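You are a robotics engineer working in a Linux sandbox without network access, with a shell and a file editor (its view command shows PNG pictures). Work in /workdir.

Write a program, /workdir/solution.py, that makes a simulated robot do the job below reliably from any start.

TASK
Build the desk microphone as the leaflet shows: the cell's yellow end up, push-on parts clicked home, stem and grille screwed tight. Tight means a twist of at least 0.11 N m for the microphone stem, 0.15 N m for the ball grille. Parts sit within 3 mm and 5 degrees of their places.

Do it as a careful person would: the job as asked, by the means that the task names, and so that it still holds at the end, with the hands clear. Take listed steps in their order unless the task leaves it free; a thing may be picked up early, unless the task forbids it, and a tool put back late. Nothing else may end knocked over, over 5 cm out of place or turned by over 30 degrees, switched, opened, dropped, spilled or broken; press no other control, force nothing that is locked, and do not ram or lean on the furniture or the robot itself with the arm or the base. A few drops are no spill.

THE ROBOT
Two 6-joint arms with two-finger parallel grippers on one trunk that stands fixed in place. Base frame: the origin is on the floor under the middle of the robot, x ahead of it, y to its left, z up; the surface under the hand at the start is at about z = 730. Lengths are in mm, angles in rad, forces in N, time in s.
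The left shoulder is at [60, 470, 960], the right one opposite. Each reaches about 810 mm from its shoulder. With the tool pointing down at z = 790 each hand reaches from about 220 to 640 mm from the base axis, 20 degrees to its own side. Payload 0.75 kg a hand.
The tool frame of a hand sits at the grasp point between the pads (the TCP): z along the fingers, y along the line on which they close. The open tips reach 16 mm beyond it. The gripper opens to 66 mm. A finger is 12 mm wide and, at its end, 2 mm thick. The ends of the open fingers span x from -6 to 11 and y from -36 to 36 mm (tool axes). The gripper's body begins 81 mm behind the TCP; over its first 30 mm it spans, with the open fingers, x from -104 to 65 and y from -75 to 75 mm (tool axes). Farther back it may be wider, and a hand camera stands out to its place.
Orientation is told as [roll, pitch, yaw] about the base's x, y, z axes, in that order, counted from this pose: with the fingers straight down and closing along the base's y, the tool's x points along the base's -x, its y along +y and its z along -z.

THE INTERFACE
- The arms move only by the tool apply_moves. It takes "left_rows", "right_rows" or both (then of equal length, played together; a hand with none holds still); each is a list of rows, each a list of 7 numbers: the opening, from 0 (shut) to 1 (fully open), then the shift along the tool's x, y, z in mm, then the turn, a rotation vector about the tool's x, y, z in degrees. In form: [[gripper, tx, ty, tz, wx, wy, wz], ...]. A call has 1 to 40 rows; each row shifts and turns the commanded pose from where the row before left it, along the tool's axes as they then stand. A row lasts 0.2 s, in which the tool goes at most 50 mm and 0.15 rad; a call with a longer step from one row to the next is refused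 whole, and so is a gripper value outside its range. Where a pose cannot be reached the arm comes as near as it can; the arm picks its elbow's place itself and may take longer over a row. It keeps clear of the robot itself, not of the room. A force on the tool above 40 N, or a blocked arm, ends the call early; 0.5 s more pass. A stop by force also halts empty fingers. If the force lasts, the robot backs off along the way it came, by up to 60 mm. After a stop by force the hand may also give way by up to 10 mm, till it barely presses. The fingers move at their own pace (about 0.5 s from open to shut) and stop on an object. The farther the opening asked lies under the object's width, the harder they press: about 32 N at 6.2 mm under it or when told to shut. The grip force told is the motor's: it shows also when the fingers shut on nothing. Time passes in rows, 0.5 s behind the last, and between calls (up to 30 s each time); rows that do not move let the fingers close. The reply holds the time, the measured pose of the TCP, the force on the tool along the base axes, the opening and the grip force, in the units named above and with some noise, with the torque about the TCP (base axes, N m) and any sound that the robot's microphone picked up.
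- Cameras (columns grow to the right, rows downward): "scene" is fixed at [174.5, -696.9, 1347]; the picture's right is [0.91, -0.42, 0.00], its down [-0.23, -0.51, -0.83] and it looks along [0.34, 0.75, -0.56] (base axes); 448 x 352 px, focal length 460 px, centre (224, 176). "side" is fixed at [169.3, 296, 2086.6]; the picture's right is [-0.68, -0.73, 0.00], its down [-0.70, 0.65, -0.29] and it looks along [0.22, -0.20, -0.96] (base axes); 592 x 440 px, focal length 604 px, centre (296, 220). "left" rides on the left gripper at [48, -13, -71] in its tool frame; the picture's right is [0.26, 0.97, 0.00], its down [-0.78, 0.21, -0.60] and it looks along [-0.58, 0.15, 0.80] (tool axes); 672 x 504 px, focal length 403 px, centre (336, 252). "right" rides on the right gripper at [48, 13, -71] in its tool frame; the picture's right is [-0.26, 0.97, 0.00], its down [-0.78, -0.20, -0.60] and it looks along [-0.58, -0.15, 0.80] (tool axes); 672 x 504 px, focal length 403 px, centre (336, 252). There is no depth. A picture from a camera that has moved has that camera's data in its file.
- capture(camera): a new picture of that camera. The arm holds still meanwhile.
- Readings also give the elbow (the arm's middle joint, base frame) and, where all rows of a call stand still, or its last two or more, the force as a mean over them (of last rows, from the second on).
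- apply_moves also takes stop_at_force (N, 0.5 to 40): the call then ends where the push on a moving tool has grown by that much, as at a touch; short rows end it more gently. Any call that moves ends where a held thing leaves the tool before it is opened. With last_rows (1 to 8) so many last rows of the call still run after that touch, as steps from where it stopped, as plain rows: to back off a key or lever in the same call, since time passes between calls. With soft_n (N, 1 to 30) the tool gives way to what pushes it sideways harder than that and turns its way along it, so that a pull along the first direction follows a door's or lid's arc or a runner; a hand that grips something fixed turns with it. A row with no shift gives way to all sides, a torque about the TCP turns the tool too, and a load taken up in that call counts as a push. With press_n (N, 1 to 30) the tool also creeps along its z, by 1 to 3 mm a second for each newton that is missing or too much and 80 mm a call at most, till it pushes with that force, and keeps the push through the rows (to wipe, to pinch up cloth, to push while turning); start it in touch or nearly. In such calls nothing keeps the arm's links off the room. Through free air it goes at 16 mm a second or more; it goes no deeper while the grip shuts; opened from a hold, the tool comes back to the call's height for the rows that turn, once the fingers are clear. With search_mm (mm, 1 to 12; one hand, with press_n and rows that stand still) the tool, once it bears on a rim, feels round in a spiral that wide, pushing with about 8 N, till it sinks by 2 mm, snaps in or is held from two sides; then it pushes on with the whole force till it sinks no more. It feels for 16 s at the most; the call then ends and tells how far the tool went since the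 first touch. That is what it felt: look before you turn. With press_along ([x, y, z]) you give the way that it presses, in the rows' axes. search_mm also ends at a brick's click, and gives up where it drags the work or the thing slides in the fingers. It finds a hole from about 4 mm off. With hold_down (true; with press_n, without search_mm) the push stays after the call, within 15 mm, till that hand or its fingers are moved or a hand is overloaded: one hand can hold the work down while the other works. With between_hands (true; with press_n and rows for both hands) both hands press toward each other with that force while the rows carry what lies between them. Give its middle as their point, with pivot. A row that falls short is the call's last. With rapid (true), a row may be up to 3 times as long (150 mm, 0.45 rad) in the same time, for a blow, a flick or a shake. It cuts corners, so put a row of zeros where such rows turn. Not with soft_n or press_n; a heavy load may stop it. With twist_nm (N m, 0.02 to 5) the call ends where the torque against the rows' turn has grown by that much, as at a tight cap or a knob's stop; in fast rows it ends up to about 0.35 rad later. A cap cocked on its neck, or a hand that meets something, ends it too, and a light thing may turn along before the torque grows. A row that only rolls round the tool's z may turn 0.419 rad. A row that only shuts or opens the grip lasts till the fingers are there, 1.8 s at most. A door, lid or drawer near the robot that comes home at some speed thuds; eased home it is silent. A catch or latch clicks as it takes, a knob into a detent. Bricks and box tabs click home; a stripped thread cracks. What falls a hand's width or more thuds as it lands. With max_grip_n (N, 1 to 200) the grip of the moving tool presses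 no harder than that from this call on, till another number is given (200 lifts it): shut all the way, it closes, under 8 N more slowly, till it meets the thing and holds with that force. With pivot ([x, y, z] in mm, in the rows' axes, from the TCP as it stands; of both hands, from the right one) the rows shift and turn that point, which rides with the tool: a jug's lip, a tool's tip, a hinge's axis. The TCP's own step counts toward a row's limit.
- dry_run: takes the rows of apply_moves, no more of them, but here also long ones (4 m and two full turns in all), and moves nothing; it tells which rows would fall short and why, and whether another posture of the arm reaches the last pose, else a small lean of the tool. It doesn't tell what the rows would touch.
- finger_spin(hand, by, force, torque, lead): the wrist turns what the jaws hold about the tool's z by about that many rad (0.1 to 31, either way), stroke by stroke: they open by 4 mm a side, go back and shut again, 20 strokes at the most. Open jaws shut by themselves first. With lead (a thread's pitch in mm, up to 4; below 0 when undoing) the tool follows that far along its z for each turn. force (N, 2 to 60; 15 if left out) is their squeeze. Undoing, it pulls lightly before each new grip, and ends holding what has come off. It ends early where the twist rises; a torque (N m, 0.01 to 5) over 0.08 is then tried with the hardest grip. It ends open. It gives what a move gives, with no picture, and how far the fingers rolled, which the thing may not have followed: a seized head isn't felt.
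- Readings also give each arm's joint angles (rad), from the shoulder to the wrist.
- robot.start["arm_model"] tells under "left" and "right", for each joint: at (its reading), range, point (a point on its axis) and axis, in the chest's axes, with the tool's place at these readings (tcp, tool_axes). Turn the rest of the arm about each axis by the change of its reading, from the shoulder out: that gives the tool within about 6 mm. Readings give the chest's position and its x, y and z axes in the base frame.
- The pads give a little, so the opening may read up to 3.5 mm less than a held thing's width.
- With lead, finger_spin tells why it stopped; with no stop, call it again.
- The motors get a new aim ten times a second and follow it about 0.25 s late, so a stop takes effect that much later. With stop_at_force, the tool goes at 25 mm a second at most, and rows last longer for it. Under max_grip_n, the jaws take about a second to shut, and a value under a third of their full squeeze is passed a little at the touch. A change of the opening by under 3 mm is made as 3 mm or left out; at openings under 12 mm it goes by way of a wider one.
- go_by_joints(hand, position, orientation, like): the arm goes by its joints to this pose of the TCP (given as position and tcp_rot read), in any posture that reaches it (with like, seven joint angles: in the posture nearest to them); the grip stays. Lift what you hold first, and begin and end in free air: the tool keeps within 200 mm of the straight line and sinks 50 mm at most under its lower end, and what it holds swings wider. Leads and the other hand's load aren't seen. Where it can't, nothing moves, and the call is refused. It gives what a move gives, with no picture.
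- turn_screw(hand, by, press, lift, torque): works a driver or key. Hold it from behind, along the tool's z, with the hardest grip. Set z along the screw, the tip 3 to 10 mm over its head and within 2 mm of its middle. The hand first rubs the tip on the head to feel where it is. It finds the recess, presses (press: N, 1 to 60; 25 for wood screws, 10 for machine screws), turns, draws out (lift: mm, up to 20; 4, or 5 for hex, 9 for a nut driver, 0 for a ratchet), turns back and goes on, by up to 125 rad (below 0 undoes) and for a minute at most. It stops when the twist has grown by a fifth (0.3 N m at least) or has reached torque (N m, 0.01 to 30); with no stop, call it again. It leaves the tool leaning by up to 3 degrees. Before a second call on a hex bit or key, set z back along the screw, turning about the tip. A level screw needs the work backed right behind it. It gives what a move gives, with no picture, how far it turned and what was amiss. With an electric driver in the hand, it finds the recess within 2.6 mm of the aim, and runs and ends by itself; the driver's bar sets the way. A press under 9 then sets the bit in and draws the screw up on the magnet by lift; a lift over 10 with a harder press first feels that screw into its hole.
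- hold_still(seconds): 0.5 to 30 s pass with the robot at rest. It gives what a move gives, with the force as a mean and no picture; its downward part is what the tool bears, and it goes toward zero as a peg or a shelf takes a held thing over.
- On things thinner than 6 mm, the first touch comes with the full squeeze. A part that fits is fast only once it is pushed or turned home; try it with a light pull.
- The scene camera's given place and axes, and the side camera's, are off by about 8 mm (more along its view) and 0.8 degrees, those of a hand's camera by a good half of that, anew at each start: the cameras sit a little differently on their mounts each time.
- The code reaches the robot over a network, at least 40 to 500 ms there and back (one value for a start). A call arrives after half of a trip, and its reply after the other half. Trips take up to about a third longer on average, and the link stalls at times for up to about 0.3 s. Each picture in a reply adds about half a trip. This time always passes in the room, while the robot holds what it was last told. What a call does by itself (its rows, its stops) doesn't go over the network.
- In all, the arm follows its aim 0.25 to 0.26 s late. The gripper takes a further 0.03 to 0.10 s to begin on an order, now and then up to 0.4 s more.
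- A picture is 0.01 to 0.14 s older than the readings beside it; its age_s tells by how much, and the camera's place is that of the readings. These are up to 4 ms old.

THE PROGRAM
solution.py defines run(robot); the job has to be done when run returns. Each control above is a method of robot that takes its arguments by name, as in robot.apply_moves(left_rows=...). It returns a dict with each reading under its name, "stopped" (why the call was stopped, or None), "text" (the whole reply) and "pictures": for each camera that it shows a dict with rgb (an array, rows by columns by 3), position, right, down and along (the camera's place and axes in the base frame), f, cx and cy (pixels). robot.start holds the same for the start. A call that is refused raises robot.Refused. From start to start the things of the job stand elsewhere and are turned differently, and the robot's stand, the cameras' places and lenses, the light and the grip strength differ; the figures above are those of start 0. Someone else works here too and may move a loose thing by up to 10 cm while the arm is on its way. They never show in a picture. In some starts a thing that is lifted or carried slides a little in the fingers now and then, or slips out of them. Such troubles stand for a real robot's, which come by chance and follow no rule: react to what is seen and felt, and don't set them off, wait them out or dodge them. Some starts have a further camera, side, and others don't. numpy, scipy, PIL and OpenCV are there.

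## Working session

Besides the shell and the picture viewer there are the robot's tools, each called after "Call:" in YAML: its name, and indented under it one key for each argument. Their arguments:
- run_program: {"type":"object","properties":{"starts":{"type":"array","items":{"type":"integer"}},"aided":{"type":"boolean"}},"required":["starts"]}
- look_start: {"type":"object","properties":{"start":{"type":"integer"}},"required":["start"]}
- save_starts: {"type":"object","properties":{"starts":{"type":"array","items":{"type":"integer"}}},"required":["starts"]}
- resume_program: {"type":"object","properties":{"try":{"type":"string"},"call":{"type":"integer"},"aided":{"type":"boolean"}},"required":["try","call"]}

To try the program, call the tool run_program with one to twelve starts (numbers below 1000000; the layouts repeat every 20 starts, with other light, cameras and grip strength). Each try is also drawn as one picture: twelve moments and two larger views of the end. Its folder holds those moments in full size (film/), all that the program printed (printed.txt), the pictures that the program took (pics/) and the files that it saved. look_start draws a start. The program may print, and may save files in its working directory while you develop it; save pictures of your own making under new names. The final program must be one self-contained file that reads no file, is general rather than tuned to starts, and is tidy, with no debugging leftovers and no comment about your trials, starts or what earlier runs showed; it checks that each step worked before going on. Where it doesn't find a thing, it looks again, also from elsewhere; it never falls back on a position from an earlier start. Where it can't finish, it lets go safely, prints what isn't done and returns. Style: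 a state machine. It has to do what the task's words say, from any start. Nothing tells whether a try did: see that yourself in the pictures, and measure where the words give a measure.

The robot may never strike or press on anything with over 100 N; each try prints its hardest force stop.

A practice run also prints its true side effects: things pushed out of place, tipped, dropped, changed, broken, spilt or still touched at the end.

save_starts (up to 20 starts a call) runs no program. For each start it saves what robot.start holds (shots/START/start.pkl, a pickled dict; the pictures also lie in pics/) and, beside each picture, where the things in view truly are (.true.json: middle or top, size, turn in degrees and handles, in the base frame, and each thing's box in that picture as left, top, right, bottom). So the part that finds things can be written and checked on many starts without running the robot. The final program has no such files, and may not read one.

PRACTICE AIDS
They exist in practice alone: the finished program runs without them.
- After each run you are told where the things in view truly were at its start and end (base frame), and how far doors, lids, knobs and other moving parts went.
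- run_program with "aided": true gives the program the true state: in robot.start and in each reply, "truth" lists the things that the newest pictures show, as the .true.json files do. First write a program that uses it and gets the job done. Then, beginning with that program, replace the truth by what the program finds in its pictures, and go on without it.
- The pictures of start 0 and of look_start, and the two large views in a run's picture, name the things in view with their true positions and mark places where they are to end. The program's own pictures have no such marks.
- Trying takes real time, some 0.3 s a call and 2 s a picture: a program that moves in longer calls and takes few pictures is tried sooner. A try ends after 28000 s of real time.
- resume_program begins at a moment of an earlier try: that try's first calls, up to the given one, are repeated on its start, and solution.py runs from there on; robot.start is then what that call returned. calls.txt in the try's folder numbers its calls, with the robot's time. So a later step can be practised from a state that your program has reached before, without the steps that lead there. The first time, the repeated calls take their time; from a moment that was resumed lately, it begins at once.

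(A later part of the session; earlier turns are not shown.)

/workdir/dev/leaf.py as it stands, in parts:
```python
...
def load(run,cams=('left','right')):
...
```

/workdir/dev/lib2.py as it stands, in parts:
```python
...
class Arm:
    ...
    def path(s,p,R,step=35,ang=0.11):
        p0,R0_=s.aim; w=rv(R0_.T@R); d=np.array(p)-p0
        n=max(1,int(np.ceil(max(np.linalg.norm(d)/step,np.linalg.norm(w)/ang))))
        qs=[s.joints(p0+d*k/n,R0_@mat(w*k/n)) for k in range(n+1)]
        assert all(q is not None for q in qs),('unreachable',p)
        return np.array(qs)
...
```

View /workdir/runs/060_start122/film.png

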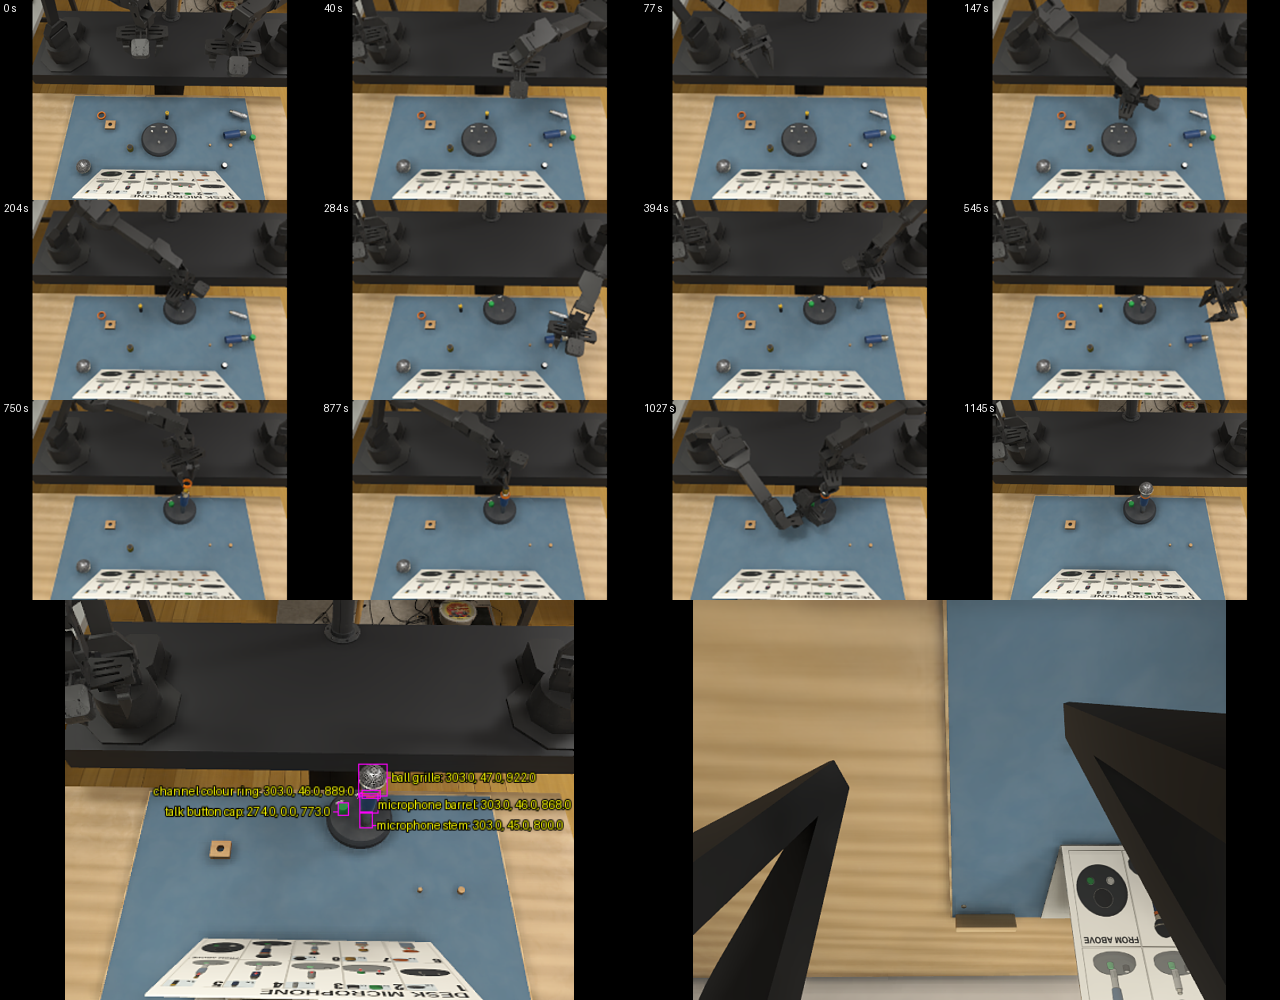

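```bash
cd /workdir; ls runs/060_start122; ls runs/060_start122/pics | wc -l; ls runs/060_start122/pics | tail -5; head -30 runs/060_start122/calls.txt | cut -c1-200; grep -c . runs/060_start122/calls.txt; cat runs/060_start122/printed.txt
```

```text
calls.txt
film
film.png
pics
printed.txt
solution.py
228
883_left.png
887_right.json
887_right.png
889_right.json
889_right.png
1 0.8 s apply_moves
2 1.8 s go_by_joints
3 4.9 s apply_moves
4 5.9 s apply_moves
5 6.8 s go_by_joints
6 10.4 s apply_moves
7 13.7 s apply_moves
8 13.9 s capture
9 16.5 s apply_moves
10 16.7 s capture
11 19.3 s apply_moves
12 19.5 s capture
13 22.8 s apply_moves
14 23.0 s capture
15 27.4 s apply_moves
16 27.7 s capture
17 30.3 s apply_moves
18 30.6 s capture
19 32.7 s apply_moves
20 32.9 s capture
21 35.9 s apply_moves
22 36.1 s capture
23 40.0 s apply_moves
24 40.2 s capture
25 44.0 s apply_moves
26 44.2 s capture
27 47.3 s apply_moves
28 47.5 s capture
29 50.1 s apply_moves
30 50.3 s capture
835
The microphone is built.
```

```bash
cd /workdir; cat > dev/cellpic.py <<'E'
# contact sheet: for each run, the last picture in which the cell's yellow end shows, and the last close picture
import sys,glob,cv2,numpy as np,os
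ims=[]
for run in sorted(sum([glob.glob(f'/workdir/runs/{a}_*') for a in sys.argv[1:]],[])):
    fs=sorted(glob.glob(run+'/pics/*.png'),key=lambda f:int(os.path.basename(f).split('_')[0]))
    pick=None
    for f in fs[::-1]:
        im=cv2.imread(f); h=cv2.cvtColor(cv2.GaussianBlur(im,(5,5),0),cv2.COLOR_BGR2HSV)
        y=((h[...,0]>21)&(h[...,0]<34)&(h[...,1]>130)&(h[...,2]>110)).astype(np.uint8)
        o=((h[...,0]>5)&(h[...,0]<17)&(h[...,1]>185)&(h[...,2]>90)).astype(np.uint8)
        n,l,s,c=cv2.connectedComponentsWithStats(y)
        for k in range(1,n):
            x0,y0=c[k].astype(int)
            if 350<s[k,4]<4000 and o[max(0,y0-90):y0+90,max(0,x0-90):x0+90].sum()>1200 and 100<x0<570 and 100<y0<404: pick=(im,x0,y0,f)
        if pick: break
    if not pick: print(run,'none'); continue
    im,x0,y0,f=pick
    a=np.ascontiguousarray(cv2.getRectSubPix(im,(280,280),(float(x0),float(y0)))[::-1,::-1])
    cv2.putText(a,run.split('start')[-1]+' '+os.path.basename(f),(3,14),0,0.5,(0,255,255)); ims.append(a)
while len(ims)%5: ims.append(ims[0]*0)
cv2.imwrite('/workdir/v/a.png',np.vstack([np.hstack(ims[r:r+5]) for r in range(0,len(ims),5)]))
E
python dev/cellpic.py 060
```

```text
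/workdir/runs/060_start126 none
```

View /workdir/v/a.png

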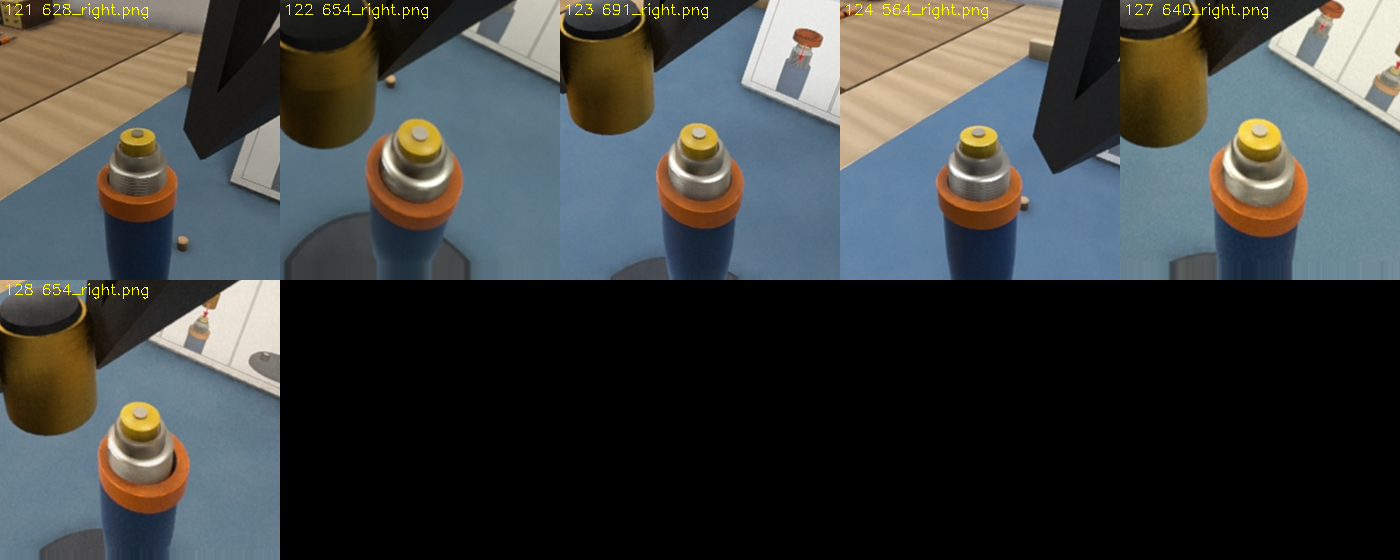

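Call:
run_program:
  starts: [129,130,131,132,133,134,135]

```text
start 129: the program ran to its end; ended at 1048 s after 865 calls; force stops 0; side effects: none; picture: runs/061_start129/film.png
truly, at the start (base frame, mm): microphone cell middle [374.0, -396.0, 765.0], turned 154.0 degrees; channel colour ring middle [428.0, -196.0, 745.0], turned 57.0 degrees; gain wheel knob middle [549.0, 72.0, 748.0], turned -37.0 degrees; talk button cap middle [414.0, 215.0, 748.0], turned 132.0 degrees; microphone stem middle [486.0, 113.0, 750.0], turned -166.0 degrees; microphone barrel middle [374.0, 290.0, 756.0], turned 49.0 degrees; ball grille middle [554.0, -313.0, 768.0], turned -136.0 degrees; microphone capsule middle [488.0, 50.0, 753.0], turned 174.0 degrees; microphone base middle [473.0, -50.0, 758.0], turned -90.0 degrees; microphone work board middle [528.0, -50.0, 750.0], turned -90.0 degrees; microphone leaflet middle [692.0, -50.0, 873.0], turned -90.0 degrees
truly, at the end (base frame, mm): microphone cell middle [362.0, 77.0, 893.0], turned -24.0 degrees; channel colour ring middle [361.0, 78.0, 889.0], turned 171.0 degrees; gain wheel knob middle [319.0, 45.0, 774.0], turned 39.0 degrees; talk button cap middle [371.0, 25.0, 773.0], turned 116.0 degrees; microphone stem middle [362.0, 78.0, 800.0], turned 31.0 degrees; microphone barrel middle [362.0, 78.0, 868.0], turned -25.0 degrees; ball grille middle [361.0, 77.0, 922.0], turned -45.0 degrees; microphone capsule middle [361.0, 78.0, 918.0], turned 7.0 degrees
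The microphone is built.

start 130: the program ran to its end; ended at 1081 s after 794 calls; force stops 0; side effects: none; picture: runs/061_start130/film.png
truly, at the start (base frame, mm): microphone cell middle [291.0, -49.0, 765.0], turned -151.0 degrees; channel colour ring middle [514.0, -197.0, 745.0], turned 98.0 degrees; gain wheel knob middle [508.0, 201.0, 748.0], turned -97.0 degrees; talk button cap middle [388.0, 398.0, 748.0], turned 66.0 degrees; microphone stem middle [525.0, 347.0, 750.0], turned 126.0 degrees; microphone barrel middle [427.0, 472.0, 756.0], turned 171.0 degrees; ball grille middle [351.0, -242.0, 768.0], turned -13.0 degrees; microphone capsule middle [392.0, -59.0, 753.0], turned -141.0 degrees; microphone base middle [423.0, 100.0, 758.0], turned -90.0 degrees; microphone work board middle [478.0, 100.0, 750.0], turned -90.0 degrees; microphone leaflet middle [642.0, 100.0, 873.0], turned -90.0 degrees
truly, at the end (base frame, mm): microphone cell middle [347.0, 64.0, 893.0], turned -126.0 degrees; channel colour ring middle [346.0, 65.0, 889.0], turned -164.0 degrees; gain wheel knob middle [300.0, 91.0, 774.0], turned 53.0 degrees; talk button cap middle [301.0, 35.0, 773.0], turned 123.0 degrees; microphone stem middle [346.0, 63.0, 800.0], turned 1.0 degrees; microphone barrel middle [347.0, 63.0, 868.0], turned 61.0 degrees; ball grille middle [347.0, 64.0, 922.0], turned 129.0 degrees; microphone capsule middle [347.0, 64.0, 918.0], turned -132.0 degrees
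The microphone is built.

start 131: the program ran to its end; ended at 1193 s after 881 calls; force stops 0; side effects: none; picture: runs/061_start131/film.png
truly, at the start (base frame, mm): microphone cell middle [466.0, -96.0, 765.0], turned 103.0 degrees; channel colour ring middle [497.0, -271.0, 745.0], turned 168.0 degrees; gain wheel knob middle [333.0, 108.0, 748.0], turned -64.0 degrees; talk button cap middle [298.0, 245.0, 748.0], turned 142.0 degrees; microphone stem middle [379.0, 137.0, 750.0], turned 169.0 degrees; microphone barrel middle [412.0, 306.0, 756.0], turned 50.0 degrees; ball grille middle [306.0, -217.0, 768.0], turned -7.0 degrees; microphone capsule middle [518.0, -322.0, 753.0], turned -51.0 degrees; microphone base middle [423.0, 0.0, 758.0], turned -90.0 degrees; microphone work board middle [478.0, 0.0, 750.0], turned -90.0 degrees; microphone leaflet middle [642.0, 0.0, 873.0], turned -90.0 degrees
truly, at the end (base frame, mm): microphone cell middle [307.0, 40.0, 893.0], turned 119.0 degrees; channel colour ring middle [306.0, 39.0, 889.0], turned -88.0 degrees; gain wheel knob middle [257.0, 62.0, 774.0], turned 111.0 degrees; talk button cap middle [263.0, 6.0, 773.0], turned 90.0 degrees; microphone stem middle [306.0, 39.0, 800.0], turned -9.0 degrees; microphone barrel middle [306.0, 40.0, 868.0], turned 53.0 degrees; ball grille middle [306.0, 40.0, 922.0], turned -132.0 degrees; microphone capsule middle [306.0, 40.0, 918.0], turned -66.0 degrees
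The microphone is built.

start 132: the program ran to its end; ended at 1318 s after 926 calls; force stops 0; side effects: none; picture: runs/061_start132/film.png
truly, at the start (base frame, mm): microphone cell middle [485.0, -333.0, 765.0], turned -21.0 degrees; channel colour ring middle [562.0, -311.0, 745.0], turned -43.0 degrees; gain wheel knob middle [418.0, -5.0, 748.0], turned -123.0 degrees; talk button cap middle [436.0, 127.0, 748.0], turned -21.0 degrees; microphone stem middle [560.0, 369.0, 750.0], turned -7.0 degrees; microphone barrel middle [521.0, 152.0, 756.0], turned -161.0 degrees; ball grille middle [552.0, -191.0, 768.0], turned 124.0 degrees; microphone capsule middle [390.0, -319.0, 753.0], turned 180.0 degrees; microphone base middle [523.0, 0.0, 758.0], turned -90.0 degrees; microphone work board middle [578.0, 0.0, 750.0], turned -90.0 degrees
truly, at the end (base frame, mm): microphone cell middle [400.0, 75.0, 893.0], turned -71.0 degrees; channel colour ring middle [400.0, 76.0, 889.0], turned -64.0 degrees; gain wheel knob middle [350.0, 96.0, 774.0], turned 70.0 degrees; talk button cap middle [359.0, 41.0, 773.0], turned 42.0 degrees; microphone stem middle [400.0, 76.0, 800.0], turned 32.0 degrees; microphone barrel middle [400.0, 76.0, 868.0], turned 137.0 degrees; ball grille middle [400.0, 75.0, 922.0], turned 86.0 degrees; microphone capsule middle [400.0, 75.0, 918.0], turned 114.0 degrees
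The microphone is built.

start 133: the program ran to its end; ended at 1192 s after 882 calls; force stops 0; side effects: none; picture: runs/061_start133/film.png
truly, at the start (base frame, mm): microphone cell middle [349.0, -148.0, 765.0], turned -153.0 degrees; channel colour ring middle [360.0, -306.0, 745.0], turned -105.0 degrees; gain wheel knob middle [449.0, 193.0, 748.0], turned -168.0 degrees; talk button cap middle [292.0, 54.0, 748.0], turned 39.0 degrees; microphone stem middle [415.0, 326.0, 750.0], turned -127.0 degrees; microphone barrel middle [514.0, 198.0, 756.0], turned 2.0 degrees; ball grille middle [421.0, -216.0, 768.0], turned -36.0 degrees; microphone capsule middle [290.0, -332.0, 753.0], turned 92.0 degrees; microphone base middle [423.0, -50.0, 758.0], turned -90.0 degrees; microphone work board middle [478.0, -50.0, 750.0], turned -90.0 degrees; microphone leaflet middle [642.0, -50.0, 873.0], turned -90.0 degrees
truly, at the end (base frame, mm): microphone cell middle [301.0, 44.0, 894.0], turned -67.0 degrees; channel colour ring middle [301.0, 44.0, 890.0], turned -132.0 degrees; gain wheel knob middle [247.0, 47.0, 774.0], turned -53.0 degrees; talk button cap middle [273.0, -3.0, 773.0], turned 31.0 degrees; microphone stem middle [301.0, 43.0, 800.0], turned 2.0 degrees; microphone barrel middle [301.0, 44.0, 868.0], turned 19.0 degrees; ball grille middle [301.0, 44.0, 923.0], turned -124.0 degrees; microphone capsule middle [301.0, 44.0, 919.0], turned -92.0 degrees
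The microphone is built.

start 134: the program ran to its end; ended at 1290 s after 831 calls; force stops 0; side effects: none; picture: runs/061_start134/film.png
truly, at the start (base frame, mm): microphone cell middle [391.0, -169.0, 765.0], turned 46.0 degrees; channel colour ring middle [325.0, -312.0, 745.0], turned -117.0 degrees; gain wheel knob middle [453.0, 54.0, 748.0], turned -38.0 degrees; talk button cap middle [490.0, 109.0, 748.0], turned -164.0 degrees; microphone stem middle [399.0, 148.0, 750.0], turned -162.0 degrees; microphone barrel middle [438.0, 312.0, 756.0], turned 52.0 degrees; ball grille middle [537.0, -313.0, 768.0], turned 97.0 degrees; microphone capsule middle [486.0, -399.0, 753.0], turned -9.0 degrees; microphone base middle [423.0, -50.0, 758.0], turned -90.0 degrees; microphone work board middle [478.0, -50.0, 750.0], turned -90.0 degrees; microphone leaflet middle [642.0, -50.0, 873.0], turned -90.0 degrees
truly, at the end (base frame, mm): microphone cell middle [300.0, 49.0, 893.0], turned 161.0 degrees; channel colour ring middle [300.0, 50.0, 890.0], turned 79.0 degrees; gain wheel knob middle [246.0, 43.0, 774.0], turned -158.0 degrees; talk button cap middle [279.0, -2.0, 773.0], turned 164.0 degrees; microphone stem middle [300.0, 48.0, 800.0], turned 4.0 degrees; microphone barrel middle [300.0, 49.0, 868.0], turned -57.0 degrees; ball grille middle [300.0, 50.0, 922.0], turned 85.0 degrees; microphone capsule middle [300.0, 50.0, 918.0], turned -16.0 degrees
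The microphone is built.

start 135: the program ran to its end; ended at 1234 s after 855 calls; force stops 0; side effects: none; picture: runs/061_start135/film.png
truly, at the start (base frame, mm): microphone cell middle [391.0, -63.0, 765.0], turned -9.0 degrees; channel colour ring middle [496.0, -256.0, 745.0], turned 39.0 degrees; gain wheel knob middle [363.0, 224.0, 748.0], turned 18.0 degrees; talk button cap middle [469.0, 198.0, 748.0], turned -93.0 degrees; microphone stem middle [411.0, 252.0, 750.0], turned 177.0 degrees; microphone barrel middle [521.0, 384.0, 756.0], turned 38.0 degrees; ball grille middle [310.0, 47.0, 768.0], turned -165.0 degrees; microphone capsule middle [385.0, -216.0, 753.0], turned -46.0 degrees; microphone base middle [423.0, 100.0, 758.0], turned -90.0 degrees; microphone work board middle [478.0, 100.0, 750.0], turned -90.0 degrees; microphone leaflet middle [642.0, 100.0, 873.0], turned -90.0 degrees
truly, at the end (base frame, mm): microphone cell middle [305.0, 39.0, 893.0], turned 22.0 degrees; channel colour ring middle [304.0, 38.0, 889.0], turned 139.0 degrees; gain wheel knob middle [258.0, 65.0, 774.0], turned 139.0 degrees; talk button cap middle [259.0, 9.0, 773.0], turned -137.0 degrees; microphone stem middle [304.0, 38.0, 800.0], turned 81.0 degrees; microphone barrel middle [304.0, 38.0, 868.0], turned -2.0 degrees; ball grille middle [305.0, 39.0, 922.0], turned -135.0 degrees; microphone capsule middle [305.0, 39.0, 918.0], turned 69.0 degrees
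The microphone is built.
```

```bash
cd /workdir; for r in 059_start2 059_start5 057_start63 056_start117 056_start119; do echo $r; awk '/== screw/{if(s)print s; s=$3" "$4": "} /roll /{for(i=1;i<=NF;i++) if($i=="Tz") s=s" "$(i+1)} /== offer stem/{if(s)print s; s="stem: "} END{print s}' runs/$r/dbg.txt | grep "[0-9]"; done
sed -i 's/(h\[...,0\]>21)&(h\[...,0\]<34)&(h\[...,1\]>130)&(h\[...,2\]>110)/(h[...,0]>20)\&(h[...,0]<36)\&(h[...,1]>120)\&(h[...,2]>110)/; s/(h\[...,1\]>185)/(h[...,1]>165)/' dev/cellpic.py; python dev/cellpic.py 060 061
```

```text
059_start2
screw stem:  0.06 0.13 -0.04 0.07 0.08 0.11 0.10 -0.08 0.05 0.10 0.05 0.10 -0.07 0.07 0.12 0.12 0.12 0.13 0.14 0.17 0.12 0.23 0.19 0.15 0.26 0.25 0.28
screw grille:  0.11 0.13 -0.05 0.11 0.09 0.07 0.12 -0.04 0.08 0.06 0.07 0.08 -0.05 0.14 0.06 0.10 0.11 0.13 0.08 0.08 0.10 0.12 0.10 0.06 0.05 0.07 0.06 0.07 0.12 0.06 0.08 0.08 0.11 0.07 0.10 0.11 0.09 0.07 0.10 0.13 -0.09 0.09 0.18 0.21 0.24 0.31 0.30 0.29 0.30 0.34 0.39
059_start5
screw stem:  0.05 0.15 -0.04 0.10 0.09 0.10 0.14 -0.08 0.10 0.07 0.08 0.12 -0.06 0.06 0.11 0.11 0.12 0.11 0.17 0.16 0.22 0.19 0.20 0.24 0.24 0.26 0.24 0.26 0.17 0.14 0.14 0.23 0.30 0.26 0.32
screw grille:  0.14 0.08 -0.07 0.09 0.08 0.13 0.10 -0.09 0.10 0.16 0.10 0.08 -0.05 0.09 0.07 0.06 0.06 0.09 0.08 0.12 0.02 0.09 0.11 0.13 0.08 0.07 0.11 0.08 0.07 0.06 0.11 0.08 0.07 0.07 0.10 0.12 -0.05 0.10 0.10 0.13 0.16 0.17 0.15 0.20 0.23 0.27 0.30 0.33 0.33
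057_start63
screw grille:  0.08 0.10 -0.06 0.06 0.07 0.10 0.09 -0.04 0.06 0.09 0.08 0.07 -0.04 0.06 0.08 0.13 0.10 0.09 0.08 0.11 0.07 0.10 0.07 0.07 0.11 0.09 0.10 0.15 0.17 0.18 0.24 0.25 0.33 0.37 0.36
056_start117
screw stem:  0.17 0.12 -0.08 0.11 0.12 0.06 0.11 -0.07 0.05 0.11 0.10 0.06 -0.08 0.08 0.10 0.13 0.13 0.12 0.11 0.13 0.19 0.18 0.19 0.15 0.19 0.23 0.27 0.29 0.28
screw grille:  0.10 0.04 -0.05 0.09 0.11 0.12 0.08 -0.04 0.07 0.11 0.11 0.06 -0.06 0.09 0.14 0.12 0.13 0.08 0.08 0.14 0.10 0.14 0.10 0.12 0.11 0.10 0.12 0.11 0.05 0.07 0.11 0.10 0.11 0.18 0.19 0.21 0.23 0.22 0.31 0.34 0.37
056_start119
screw stem:  0.10 0.11 -0.05 0.08 0.10 0.07 0.10 -0.06 0.13 0.09 0.10 0.09 -0.06 0.08 0.08 0.14 0.12 0.12 0.13 0.11 0.15 0.23 0.14 0.23 0.26 0.23 0.29 0.29 0.31
screw grille:  0.11 0.10 -0.06 0.09 0.10 0.12 0.08 -0.04 0.11 0.09 0.10 0.10 -0.07 0.11 0.15 0.12 0.10 0.09 0.09 0.11 0.07 0.08 0.05 0.07 0.13 0.16 0.17 0.24 0.24 0.28 0.38 0.32 0.26 0.39 0.38 0.44
```

View /workdir/v/a.png

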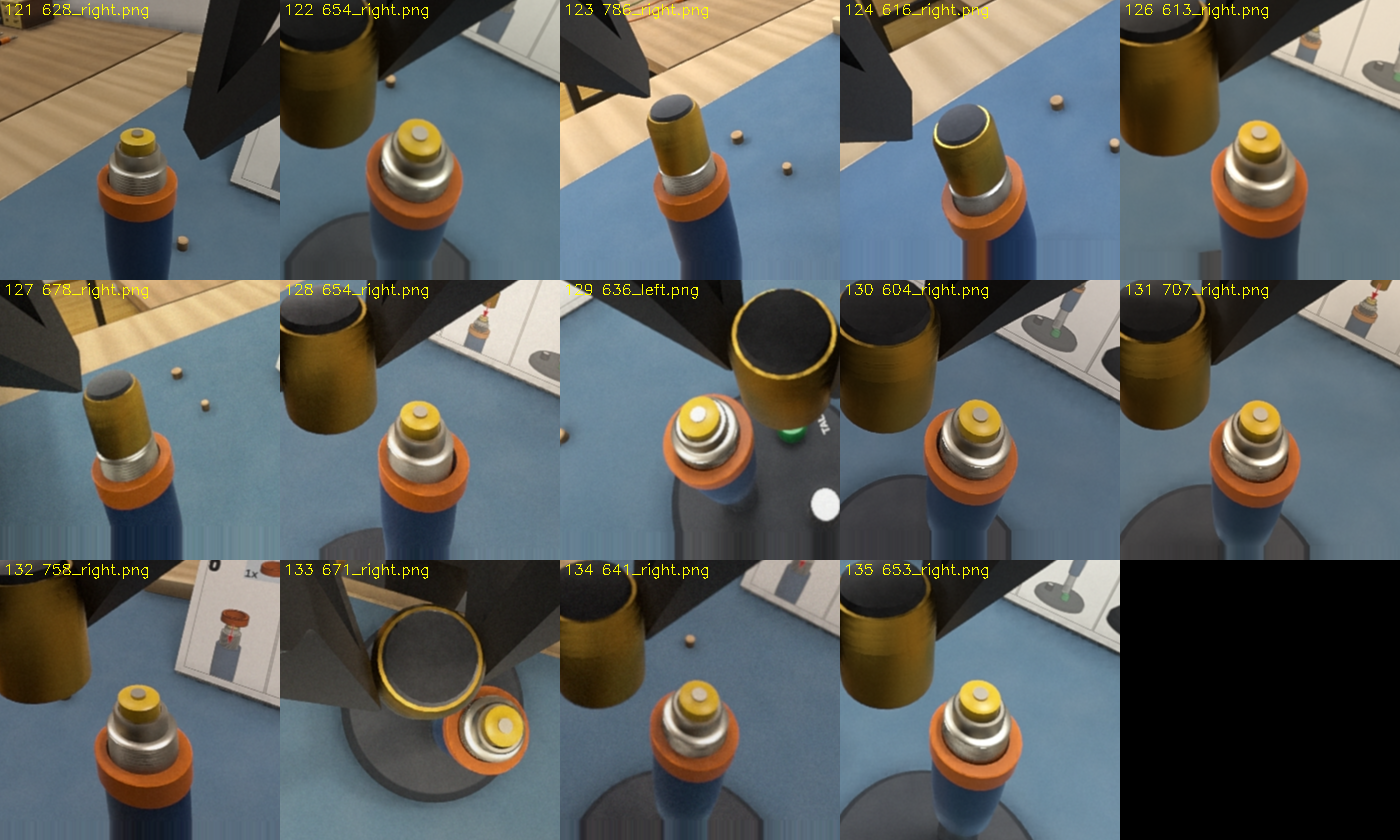

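```bash
cd /workdir; cat runs/060_start121/pics/$(ls runs/060_start121/pics | grep json | head -1) | head -c 600; echo; cat > dev/surveys.py <<'E'
# lists the re-surveys (runs of high pictures) in clean runs
import sys,glob,json,os
for run in sorted(sum([glob.glob(f'/workdir/runs/{a}_*') for a in sys.argv[1:]],[])):
    fs=sorted(glob.glob(run+'/pics/*.json'),key=lambda f:int(os.path.basename(f).split('_')[0]))
    out=[]; row=[]
    for f in fs+[None]:
        high=False
        if f:
            j=json.load(open(f)); n=int(os.path.basename(f).split('_')[0]); p=j.get('position') or j.get('camera',{}).get('position')
            high=p[2]>1050 and n>70
        if high: row.append(n)
        else:
            if len(row)>=6: out.append(f'{row[0]}({len(row)})')
            row=[]
    print(os.path.basename(run),len(fs),'pictures; surveys at',*out)
E
python dev/surveys.py 060 061 059
```

```text
{"position": [267.5, 145.6, 1128.3], "right": [-0.2545, 0.9668, 0.0207], "down": [0.7843, 0.1938, 0.5893], "along": [0.5657, 0.1662, -0.8077], "f": 402.8, "cx": 336.0, "cy": 252.0, "age_s": 0.035}
059_start2 224 pictures; surveys at 212(10) 314(10) 451(10) 637(10) 781(12) 867(12) 996(10) 1072(14)
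059_start5 224 pictures; surveys at 204(10) 305(10) 478(10) 513(10) 688(10) 762(12) 891(10) 936(16) 1053(14)
060_start121 120 pictures; surveys at
060_start122 114 pictures; surveys at
060_start123 136 pictures; surveys at 100(10)
060_start124 118 pictures; surveys at
060_start126 110 pictures; surveys at
060_start127 120 pictures; surveys at 135(10)
060_start128 130 pictures; surveys at
061_start129 122 pictures; surveys at 636(6)
061_start130 118 pictures; surveys at 224(10)
061_start131 132 pictures; surveys at 171(10)
061_start132 132 pictures; surveys at
061_start133 118 pictures; surveys at
061_start134 114 pictures; surveys at
061_start135 116 pictures; surveys at
```

Call:
run_program:
  starts: [136,137,138,139,140,145,157]

```text
start 136: the program ran to its end; ended at 1152 s after 905 calls; force stops 0; side effects: none; picture: runs/062_start136/film.png
truly, at the start (base frame, mm): microphone cell middle [412.0, -210.0, 765.0], turned 104.0 degrees; channel colour ring middle [307.0, -265.0, 745.0], turned -109.0 degrees; gain wheel knob middle [340.0, 234.0, 748.0], turned 97.0 degrees; talk button cap middle [320.0, 369.0, 748.0], turned -23.0 degrees; microphone stem middle [418.0, 370.0, 750.0], turned 62.0 degrees; microphone barrel middle [397.0, 209.0, 756.0], turned -138.0 degrees; ball grille middle [417.0, -125.0, 768.0], turned 59.0 degrees; microphone capsule middle [348.0, -131.0, 753.0], turned 49.0 degrees; microphone base middle [423.0, 0.0, 758.0], turned -90.0 degrees; microphone work board middle [478.0, 0.0, 750.0], turned -90.0 degrees; microphone leaflet middle [642.0, 0.0, 873.0], turned -90.0 degrees
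truly, at the end (base frame, mm): microphone cell middle [305.0, 44.0, 894.0], turned 43.0 degrees; channel colour ring middle [304.0, 44.0, 890.0], turned 114.0 degrees; gain wheel knob middle [254.0, 63.0, 774.0], turned 143.0 degrees; talk button cap middle [264.0, 8.0, 773.0], turned -128.0 degrees; microphone stem middle [304.0, 44.0, 800.0], turned 58.0 degrees; microphone barrel middle [304.0, 44.0, 868.0], turned -82.0 degrees; ball grille middle [305.0, 45.0, 922.0], turned 15.0 degrees; microphone capsule middle [305.0, 45.0, 918.0], turned 139.0 degrees
The microphone is built.

start 137: the program ran to its end; ended at 1411 s after 1021 calls; force stops 0; side effects: none; picture: runs/062_start137/film.png
truly, at the start (base frame, mm): microphone cell middle [335.0, 12.0, 765.0], turned 163.0 degrees; channel colour ring middle [501.0, -388.0, 745.0], turned -66.0 degrees; gain wheel knob middle [526.0, 166.0, 748.0], turned -60.0 degrees; talk button cap middle [317.0, -81.0, 748.0], turned 135.0 degrees; microphone stem middle [447.0, 238.0, 750.0], turned 39.0 degrees; microphone barrel middle [413.0, 169.0, 756.0], turned -43.0 degrees; ball grille middle [375.0, -224.0, 768.0], turned -100.0 degrees; microphone capsule middle [299.0, -39.0, 753.0], turned -105.0 degrees; microphone base middle [423.0, -100.0, 758.0], turned -90.0 degrees; microphone work board middle [478.0, -100.0, 750.0], turned -90.0 degrees; microphone leaflet middle [642.0, -100.0, 873.0], turned -90.0 degrees
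truly, at the end (base frame, mm): microphone cell middle [311.0, 33.0, 893.0], turned 140.0 degrees; channel colour ring middle [310.0, 32.0, 889.0], turned 90.0 degrees; gain wheel knob middle [275.0, -8.0, 774.0], turned -90.0 degrees; talk button cap middle [331.0, -17.0, 773.0], turned -59.0 degrees; microphone stem middle [310.0, 32.0, 800.0], turned 17.0 degrees; microphone barrel middle [311.0, 33.0, 868.0], turned -81.0 degrees; ball grille middle [311.0, 33.0, 922.0], turned -11.0 degrees; microphone capsule middle [311.0, 33.0, 918.0], turned 172.0 degrees
The microphone is built.

start 138: the program ran to its end; ended at 1105 s after 907 calls; force stops 0; side effects: none; picture: runs/062_start138/film.png
truly, at the start (base frame, mm): microphone cell middle [361.0, -104.0, 765.0], turned -111.0 degrees; channel colour ring middle [483.0, -188.0, 745.0], turned -72.0 degrees; gain wheel knob middle [344.0, 238.0, 748.0], turned 5.0 degrees; talk button cap middle [419.0, 227.0, 748.0], turned -32.0 degrees; microphone stem middle [464.0, 298.0, 750.0], turned -66.0 degrees; microphone barrel middle [296.0, 318.0, 756.0], turned -127.0 degrees; ball grille middle [373.0, -174.0, 768.0], turned -101.0 degrees; microphone capsule middle [346.0, -68.0, 753.0], turned 178.0 degrees; microphone base middle [373.0, 100.0, 758.0], turned -90.0 degrees; microphone work board middle [428.0, 100.0, 750.0], turned -90.0 degrees; microphone leaflet middle [592.0, 100.0, 873.0], turned -90.0 degrees
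truly, at the end (base frame, mm): microphone cell middle [278.0, 37.0, 893.0], turned -136.0 degrees; channel colour ring middle [278.0, 37.0, 889.0], turned -61.0 degrees; gain wheel knob middle [243.0, 78.0, 774.0], turned 5.0 degrees; talk button cap middle [225.0, 25.0, 773.0], turned -151.0 degrees; microphone stem middle [278.0, 37.0, 800.0], turned 33.0 degrees; microphone barrel middle [278.0, 37.0, 868.0], turned 134.0 degrees; ball grille middle [278.0, 37.0, 922.0], turned -21.0 degrees; microphone capsule middle [278.0, 37.0, 918.0], turned -113.0 degrees
The microphone is built.

start 139: the program ran to its end; ended at 1339 s after 1029 calls; force stops 0; side effects: none; picture: runs/062_start139/film.png
truly, at the start (base frame, mm): microphone cell middle [351.0, 60.0, 765.0], turned 163.0 degrees; channel colour ring middle [422.0, -234.0, 745.0], turned 149.0 degrees; gain wheel knob middle [375.0, 342.0, 741.0], turned 2.0 degrees; talk button cap middle [450.0, 184.0, 748.0], turned -153.0 degrees; microphone stem middle [508.0, 216.0, 750.0], turned 91.0 degrees; microphone barrel middle [430.0, 262.0, 756.0], turned 39.0 degrees; ball grille middle [505.0, -243.0, 768.0], turned -85.0 degrees; microphone capsule middle [405.0, -404.0, 753.0], turned 150.0 degrees; microphone base middle [423.0, -50.0, 758.0], turned -90.0 degrees; microphone work board middle [478.0, -50.0, 750.0], turned -90.0 degrees; microphone leaflet middle [642.0, -50.0, 873.0], turned -90.0 degrees
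truly, at the end (base frame, mm): microphone cell middle [294.0, 47.0, 893.0], turned -173.0 degrees; channel colour ring middle [294.0, 47.0, 890.0], turned -75.0 degrees; gain wheel knob middle [239.0, 47.0, 774.0], turned 136.0 degrees; talk button cap middle [267.0, -1.0, 773.0], turned 27.0 degrees; microphone stem middle [293.0, 46.0, 800.0], turned 42.0 degrees; microphone barrel middle [293.0, 46.0, 868.0], turned 73.0 degrees; ball grille middle [294.0, 47.0, 922.0], turned 163.0 degrees; microphone capsule middle [294.0, 47.0, 918.0], turned -54.0 degrees
The microphone is built.

start 140: the program ran to its end; ended at 1328 s after 878 calls; force stops 0; side effects: none; picture: runs/062_start140/film.png
truly, at the start (base frame, mm): microphone cell middle [504.0, -329.0, 765.0], turned 100.0 degrees; channel colour ring middle [367.0, -157.0, 745.0], turned 122.0 degrees; gain wheel knob middle [432.0, 282.0, 748.0], turned -44.0 degrees; talk button cap middle [339.0, 24.0, 748.0], turned -111.0 degrees; microphone stem middle [364.0, 361.0, 750.0], turned 39.0 degrees; microphone barrel middle [356.0, 130.0, 756.0], turned 9.0 degrees; ball grille middle [572.0, -218.0, 768.0], turned -110.0 degrees; microphone capsule middle [393.0, -57.0, 753.0], turned 159.0 degrees; microphone base middle [473.0, 50.0, 758.0], turned -90.0 degrees; microphone work board middle [528.0, 50.0, 750.0], turned -90.0 degrees; microphone leaflet middle [692.0, 50.0, 873.0], turned -90.0 degrees
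truly, at the end (base frame, mm): microphone cell middle [351.0, 68.0, 893.0], turned -147.0 degrees; channel colour ring middle [352.0, 69.0, 889.0], turned -134.0 degrees; gain wheel knob middle [299.0, 76.0, 774.0], turned -29.0 degrees; talk button cap middle [320.0, 24.0, 773.0], turned -123.0 degrees; microphone stem middle [352.0, 68.0, 800.0], turned 22.0 degrees; microphone barrel middle [352.0, 68.0, 868.0], turned -51.0 degrees; ball grille middle [351.0, 68.0, 922.0], turned -126.0 degrees; microphone capsule middle [351.0, 68.0, 918.0], turned -129.0 degrees
The microphone is built.

start 145: the program ran to its end; ended at 1134 s after 917 calls; force stops 0; side effects: none; picture: runs/062_start145/film.png
truly, at the start (base frame, mm): microphone cell middle [315.0, -240.0, 765.0], turned 123.0 degrees; channel colour ring middle [496.0, -143.0, 745.0], turned -10.0 degrees; gain wheel knob middle [401.0, 316.0, 748.0], turned 76.0 degrees; talk button cap middle [350.0, -128.0, 748.0], turned -48.0 degrees; microphone stem middle [352.0, 328.0, 750.0], turned 140.0 degrees; microphone barrel middle [321.0, 139.0, 756.0], turned -126.0 degrees; ball grille middle [466.0, -317.0, 768.0], turned -21.0 degrees; microphone capsule middle [416.0, -125.0, 753.0], turned -9.0 degrees; microphone base middle [423.0, 0.0, 758.0], turned -90.0 degrees; microphone work board middle [478.0, 0.0, 750.0], turned -90.0 degrees
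truly, at the end (base frame, mm): microphone cell middle [309.0, 43.0, 894.0], turned -88.0 degrees; channel colour ring middle [308.0, 42.0, 890.0], turned 57.0 degrees; gain wheel knob middle [258.0, 63.0, 774.0], turned 2.0 degrees; talk button cap middle [266.0, 8.0, 773.0], turned -4.0 degrees; microphone stem middle [308.0, 42.0, 800.0], turned -125.0 degrees; microphone barrel middle [308.0, 42.0, 868.0], turned 8.0 degrees; ball grille middle [309.0, 42.0, 923.0], turned 84.0 degrees; microphone capsule middle [309.0, 42.0, 919.0], turned 75.0 degrees
The microphone is built.

start 157: the program ran to its end; ended at 1671 s after 1029 calls; force stops 0; side effects: none; picture: runs/062_start157/film.png
truly, at the start (base frame, mm): microphone cell middle [335.0, 12.0, 765.0], turned 163.0 degrees; channel colour ring middle [501.0, -388.0, 745.0], turned -66.0 degrees; gain wheel knob middle [526.0, 166.0, 748.0], turned -60.0 degrees; talk button cap middle [317.0, -81.0, 748.0], turned 135.0 degrees; microphone stem middle [447.0, 238.0, 750.0], turned 39.0 degrees; microphone barrel middle [413.0, 169.0, 756.0], turned -43.0 degrees; ball grille middle [375.0, -224.0, 768.0], turned -100.0 degrees; microphone capsule middle [299.0, -39.0, 753.0], turned -105.0 degrees; microphone base middle [423.0, -100.0, 758.0], turned -90.0 degrees; microphone work board middle [478.0, -100.0, 750.0], turned -90.0 degrees; microphone leaflet middle [642.0, -100.0, 873.0], turned -90.0 degrees
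truly, at the end (base frame, mm): microphone cell middle [293.0, 50.0, 894.0], turned 165.0 degrees; channel colour ring middle [293.0, 50.0, 890.0], turned 72.0 degrees; gain wheel knob middle [261.0, 7.0, 774.0], turned -102.0 degrees; talk button cap middle [316.0, 2.0, 773.0], turned -45.0 degrees; microphone stem middle [293.0, 50.0, 800.0], turned -136.0 degrees; microphone barrel middle [293.0, 50.0, 868.0], turned 70.0 degrees; ball grille middle [294.0, 50.0, 923.0], turned 4.0 degrees; microphone capsule middle [294.0, 50.0, 919.0], turned -114.0 degrees
The microphone is built.
```

Call:
run_program:
  starts: [1001,1002,1003,1004,1005,1006,1007]

```text
start 1001: the program ran to its end; ended at 1155 s after 849 calls; force stops 0; side effects: none; picture: runs/063_start1001/film.png
truly, at the start (base frame, mm): microphone cell middle [501.0, -209.0, 765.0], turned -35.0 degrees; channel colour ring middle [339.0, -434.0, 745.0], turned 14.0 degrees; gain wheel knob middle [424.0, 266.0, 748.0], turned -56.0 degrees; talk button cap middle [378.0, 150.0, 748.0], turned 151.0 degrees; microphone stem middle [535.0, 208.0, 750.0], turned -117.0 degrees; microphone barrel middle [303.0, 257.0, 756.0], turned -4.0 degrees; ball grille middle [315.0, -235.0, 768.0], turned -74.0 degrees; microphone capsule middle [293.0, -88.0, 753.0], turned 137.0 degrees; microphone base middle [423.0, -100.0, 758.0], turned -90.0 degrees; microphone work board middle [478.0, -100.0, 750.0], turned -90.0 degrees; microphone leaflet middle [642.0, -100.0, 873.0], turned -90.0 degrees
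truly, at the end (base frame, mm): microphone cell middle [335.0, 59.0, 893.0], turned 64.0 degrees; channel colour ring middle [336.0, 59.0, 889.0], turned -172.0 degrees; gain wheel knob middle [297.0, 21.0, 774.0], turned -161.0 degrees; talk button cap middle [351.0, 7.0, 773.0], turned 91.0 degrees; microphone stem middle [335.0, 58.0, 800.0], turned 42.0 degrees; microphone barrel middle [335.0, 59.0, 868.0], turned -63.0 degrees; ball grille middle [336.0, 59.0, 922.0], turned 27.0 degrees; microphone capsule middle [336.0, 59.0, 918.0], turned 76.0 degrees
The microphone is built.

start 1002: the program ran to its end; ended at 1184 s after 941 calls; force stops 0; side effects: none; picture: runs/063_start1002/film.png
truly, at the start (base frame, mm): microphone cell middle [324.0, -19.0, 765.0], turned -107.0 degrees; channel colour ring middle [319.0, -293.0, 745.0], turned -103.0 degrees; gain wheel knob middle [525.0, 195.0, 748.0], turned 148.0 degrees; talk button cap middle [409.0, 322.0, 748.0], turned 71.0 degrees; microphone stem middle [305.0, 279.0, 750.0], turned -114.0 degrees; microphone barrel middle [400.0, 250.0, 756.0], turned -81.0 degrees; ball grille middle [543.0, -322.0, 768.0], turned 130.0 degrees; microphone capsule middle [464.0, -160.0, 753.0], turned -147.0 degrees; microphone base middle [423.0, -50.0, 758.0], turned -90.0 degrees; microphone work board middle [478.0, -50.0, 750.0], turned -90.0 degrees; microphone leaflet middle [642.0, -50.0, 873.0], turned -90.0 degrees
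truly, at the end (base frame, mm): microphone cell middle [295.0, 49.0, 893.0], turned 95.0 degrees; channel colour ring middle [294.0, 49.0, 890.0], turned 91.0 degrees; gain wheel knob middle [241.0, 53.0, 774.0], turned -4.0 degrees; talk button cap middle [266.0, 3.0, 773.0], turned -111.0 degrees; microphone stem middle [295.0, 48.0, 800.0], turned -100.0 degrees; microphone barrel middle [295.0, 49.0, 868.0], turned -54.0 degrees; ball grille middle [294.0, 50.0, 922.0], turned 115.0 degrees
The microphone is built.

start 1003: the program ran to its end; ended at 1340 s after 933 calls; force stops 0; side effects: none; picture: runs/063_start1003/film.png
truly, at the start (base frame, mm): microphone cell middle [360.0, -150.0, 765.0], turned 176.0 degrees; channel colour ring middle [468.0, -262.0, 745.0], turned 94.0 degrees; gain wheel knob middle [487.0, 57.0, 748.0], turned -53.0 degrees; talk button cap middle [364.0, -74.0, 748.0], turned 66.0 degrees; microphone stem middle [353.0, 307.0, 750.0], turned -121.0 degrees; microphone barrel middle [442.0, 128.0, 756.0], turned 8.0 degrees; ball grille middle [556.0, -270.0, 768.0], turned 96.0 degrees; microphone capsule middle [510.0, -390.0, 753.0], turned -26.0 degrees; microphone base middle [473.0, -50.0, 758.0], turned -90.0 degrees; microphone work board middle [528.0, -50.0, 750.0], turned -90.0 degrees; microphone leaflet middle [692.0, -50.0, 873.0], turned -90.0 degrees
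truly, at the end (base frame, mm): microphone cell middle [353.0, 52.0, 893.0], turned 124.0 degrees; channel colour ring middle [353.0, 53.0, 889.0], turned -21.0 degrees; gain wheel knob middle [303.0, 71.0, 774.0], turned -144.0 degrees; talk button cap middle [313.0, 16.0, 773.0], turned 145.0 degrees; microphone stem middle [353.0, 52.0, 800.0], turned 19.0 degrees; microphone barrel middle [354.0, 52.0, 868.0], turned -56.0 degrees; ball grille middle [354.0, 53.0, 922.0], turned 161.0 degrees; microphone capsule middle [354.0, 53.0, 918.0], turned -54.0 degrees
The microphone is built.

start 1004: the program ran to its end; ended at 1548 s after 898 calls; force stops 0; side effects: none; picture: runs/063_start1004/film.png
truly, at the start (base frame, mm): microphone cell middle [467.0, 22.0, 765.0], turned -75.0 degrees; channel colour ring middle [387.0, -350.0, 745.0], turned 45.0 degrees; gain wheel knob middle [451.0, 276.0, 748.0], turned 14.0 degrees; talk button cap middle [457.0, 225.0, 748.0], turned 69.0 degrees; microphone stem middle [420.0, 82.0, 750.0], turned 119.0 degrees; microphone barrel middle [321.0, 233.0, 756.0], turned 45.0 degrees; ball grille middle [431.0, -449.0, 768.0], turned -85.0 degrees; microphone capsule middle [291.0, -384.0, 753.0], turned 120.0 degrees; microphone base middle [423.0, -100.0, 758.0], turned -90.0 degrees; microphone work board middle [478.0, -100.0, 750.0], turned -90.0 degrees; microphone leaflet middle [642.0, -100.0, 873.0], turned -90.0 degrees
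truly, at the end (base frame, mm): microphone cell middle [308.0, 29.0, 894.0], turned -45.0 degrees; channel colour ring middle [308.0, 30.0, 890.0], turned -62.0 degrees; gain wheel knob middle [270.0, -9.0, 774.0], turned 126.0 degrees; talk button cap middle [325.0, -21.0, 773.0], turned 79.0 degrees; microphone stem middle [308.0, 30.0, 800.0], turned 29.0 degrees; microphone barrel middle [308.0, 29.0, 869.0], turned 101.0 degrees; ball grille middle [308.0, 29.0, 923.0], turned -112.0 degrees; microphone capsule middle [308.0, 29.0, 919.0], turned -50.0 degrees
The microphone is built.

start 1005: the program ran to its end; ended at 1322 s after 933 calls; force stops 0; side effects: none; picture: runs/063_start1005/film.png
truly, at the start (base frame, mm): microphone cell middle [315.0, -240.0, 765.0], turned 123.0 degrees; channel colour ring middle [496.0, -143.0, 745.0], turned -10.0 degrees; gain wheel knob middle [401.0, 316.0, 748.0], turned 76.0 degrees; talk button cap middle [350.0, -128.0, 748.0], turned -48.0 degrees; microphone stem middle [351.0, 328.0, 750.0], turned 140.0 degrees; microphone barrel middle [321.0, 140.0, 756.0], turned -126.0 degrees; ball grille middle [466.0, -317.0, 768.0], turned -21.0 degrees; microphone capsule middle [416.0, -125.0, 753.0], turned -9.0 degrees; microphone base middle [423.0, 0.0, 758.0], turned -90.0 degrees; microphone work board middle [478.0, 0.0, 750.0], turned -90.0 degrees; microphone leaflet middle [642.0, 0.0, 873.0], turned -90.0 degrees
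truly, at the end (base frame, mm): microphone cell middle [309.0, 46.0, 893.0], turned -53.0 degrees; channel colour ring middle [309.0, 45.0, 890.0], turned 85.0 degrees; gain wheel knob middle [259.0, 64.0, 774.0], turned 62.0 degrees; talk button cap middle [269.0, 9.0, 773.0], turned 56.0 degrees; microphone stem middle [309.0, 44.0, 800.0], turned -142.0 degrees; microphone barrel middle [309.0, 45.0, 868.0], turned 25.0 degrees; ball grille middle [309.0, 46.0, 922.0], turned 78.0 degrees; microphone capsule middle [309.0, 46.0, 918.0], turned 104.0 degrees
The microphone is built.

start 1006: the program ran to its end; ended at 1557 s after 912 calls; force stops 0; side effects: none; picture: runs/063_start1006/film.png
truly, at the start (base frame, mm): microphone cell middle [458.0, -102.0, 765.0], turned 99.0 degrees; channel colour ring middle [382.0, -187.0, 745.0], turned 142.0 degrees; gain wheel knob middle [457.0, 441.0, 748.0], turned 125.0 degrees; talk button cap middle [564.0, 356.0, 748.0], turned -31.0 degrees; microphone stem middle [440.0, 348.0, 750.0], turned -59.0 degrees; microphone barrel middle [516.0, 258.0, 756.0], turned -11.0 degrees; ball grille middle [531.0, -271.0, 768.0], turned 171.0 degrees; microphone capsule middle [554.0, -118.0, 753.0], turned -31.0 degrees; microphone base middle [473.0, 100.0, 758.0], turned -90.0 degrees; microphone work board middle [528.0, 100.0, 750.0], turned -90.0 degrees; microphone leaflet middle [692.0, 100.0, 873.0], turned -90.0 degrees
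truly, at the end (base frame, mm): microphone cell middle [357.0, 73.0, 893.0], turned 158.0 degrees; channel colour ring middle [357.0, 73.0, 889.0], turned -93.0 degrees; gain wheel knob middle [314.0, 107.0, 774.0], turned 151.0 degrees; talk button cap middle [307.0, 51.0, 773.0], turned 89.0 degrees; microphone stem middle [356.0, 73.0, 800.0], turned 6.0 degrees; microphone barrel middle [356.0, 73.0, 868.0], turned 55.0 degrees; ball grille middle [357.0, 74.0, 922.0], turned 159.0 degrees; microphone capsule middle [357.0, 74.0, 918.0], turned 28.0 degrees; microphone base middle [334.0, 76.0, 758.0], turned -98.0 degrees
The microphone is built.

start 1007: the program ran to its end; ended at 980 s after 766 calls; force stops 0; side effects: none; picture: runs/063_start1007/film.png
truly, at the start (base frame, mm): microphone cell middle [273.0, -244.0, 765.0], turned -122.0 degrees; channel colour ring middle [443.0, -199.0, 745.0], turned 25.0 degrees; gain wheel knob middle [414.0, 202.0, 748.0], turned -179.0 degrees; talk button cap middle [380.0, 450.0, 748.0], turned 30.0 degrees; microphone stem middle [318.0, 461.0, 750.0], turned -161.0 degrees; microphone barrel middle [278.0, 253.0, 756.0], turned -166.0 degrees; ball grille middle [297.0, -23.0, 768.0], turned -120.0 degrees; microphone capsule middle [282.0, -139.0, 753.0], turned -119.0 degrees; microphone base middle [373.0, 100.0, 758.0], turned -90.0 degrees; microphone work board middle [428.0, 100.0, 750.0], turned -90.0 degrees; microphone leaflet middle [592.0, 100.0, 873.0], turned -90.0 degrees
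truly, at the end (base frame, mm): microphone cell middle [283.0, 104.0, 893.0], turned 143.0 degrees; channel colour ring middle [283.0, 104.0, 889.0], turned 141.0 degrees; gain wheel knob middle [235.0, 128.0, 774.0], turned -102.0 degrees; talk button cap middle [239.0, 72.0, 773.0], turned 46.0 degrees; microphone stem middle [283.0, 104.0, 800.0], turned -120.0 degrees; microphone barrel middle [283.0, 104.0, 868.0], turned 17.0 degrees; ball grille middle [283.0, 104.0, 922.0], turned 175.0 degrees; microphone capsule middle [283.0, 104.0, 918.0], turned 57.0 degrees; microphone base middle [261.0, 102.0, 758.0], turned -86.0 degrees
The microphone is built.
```

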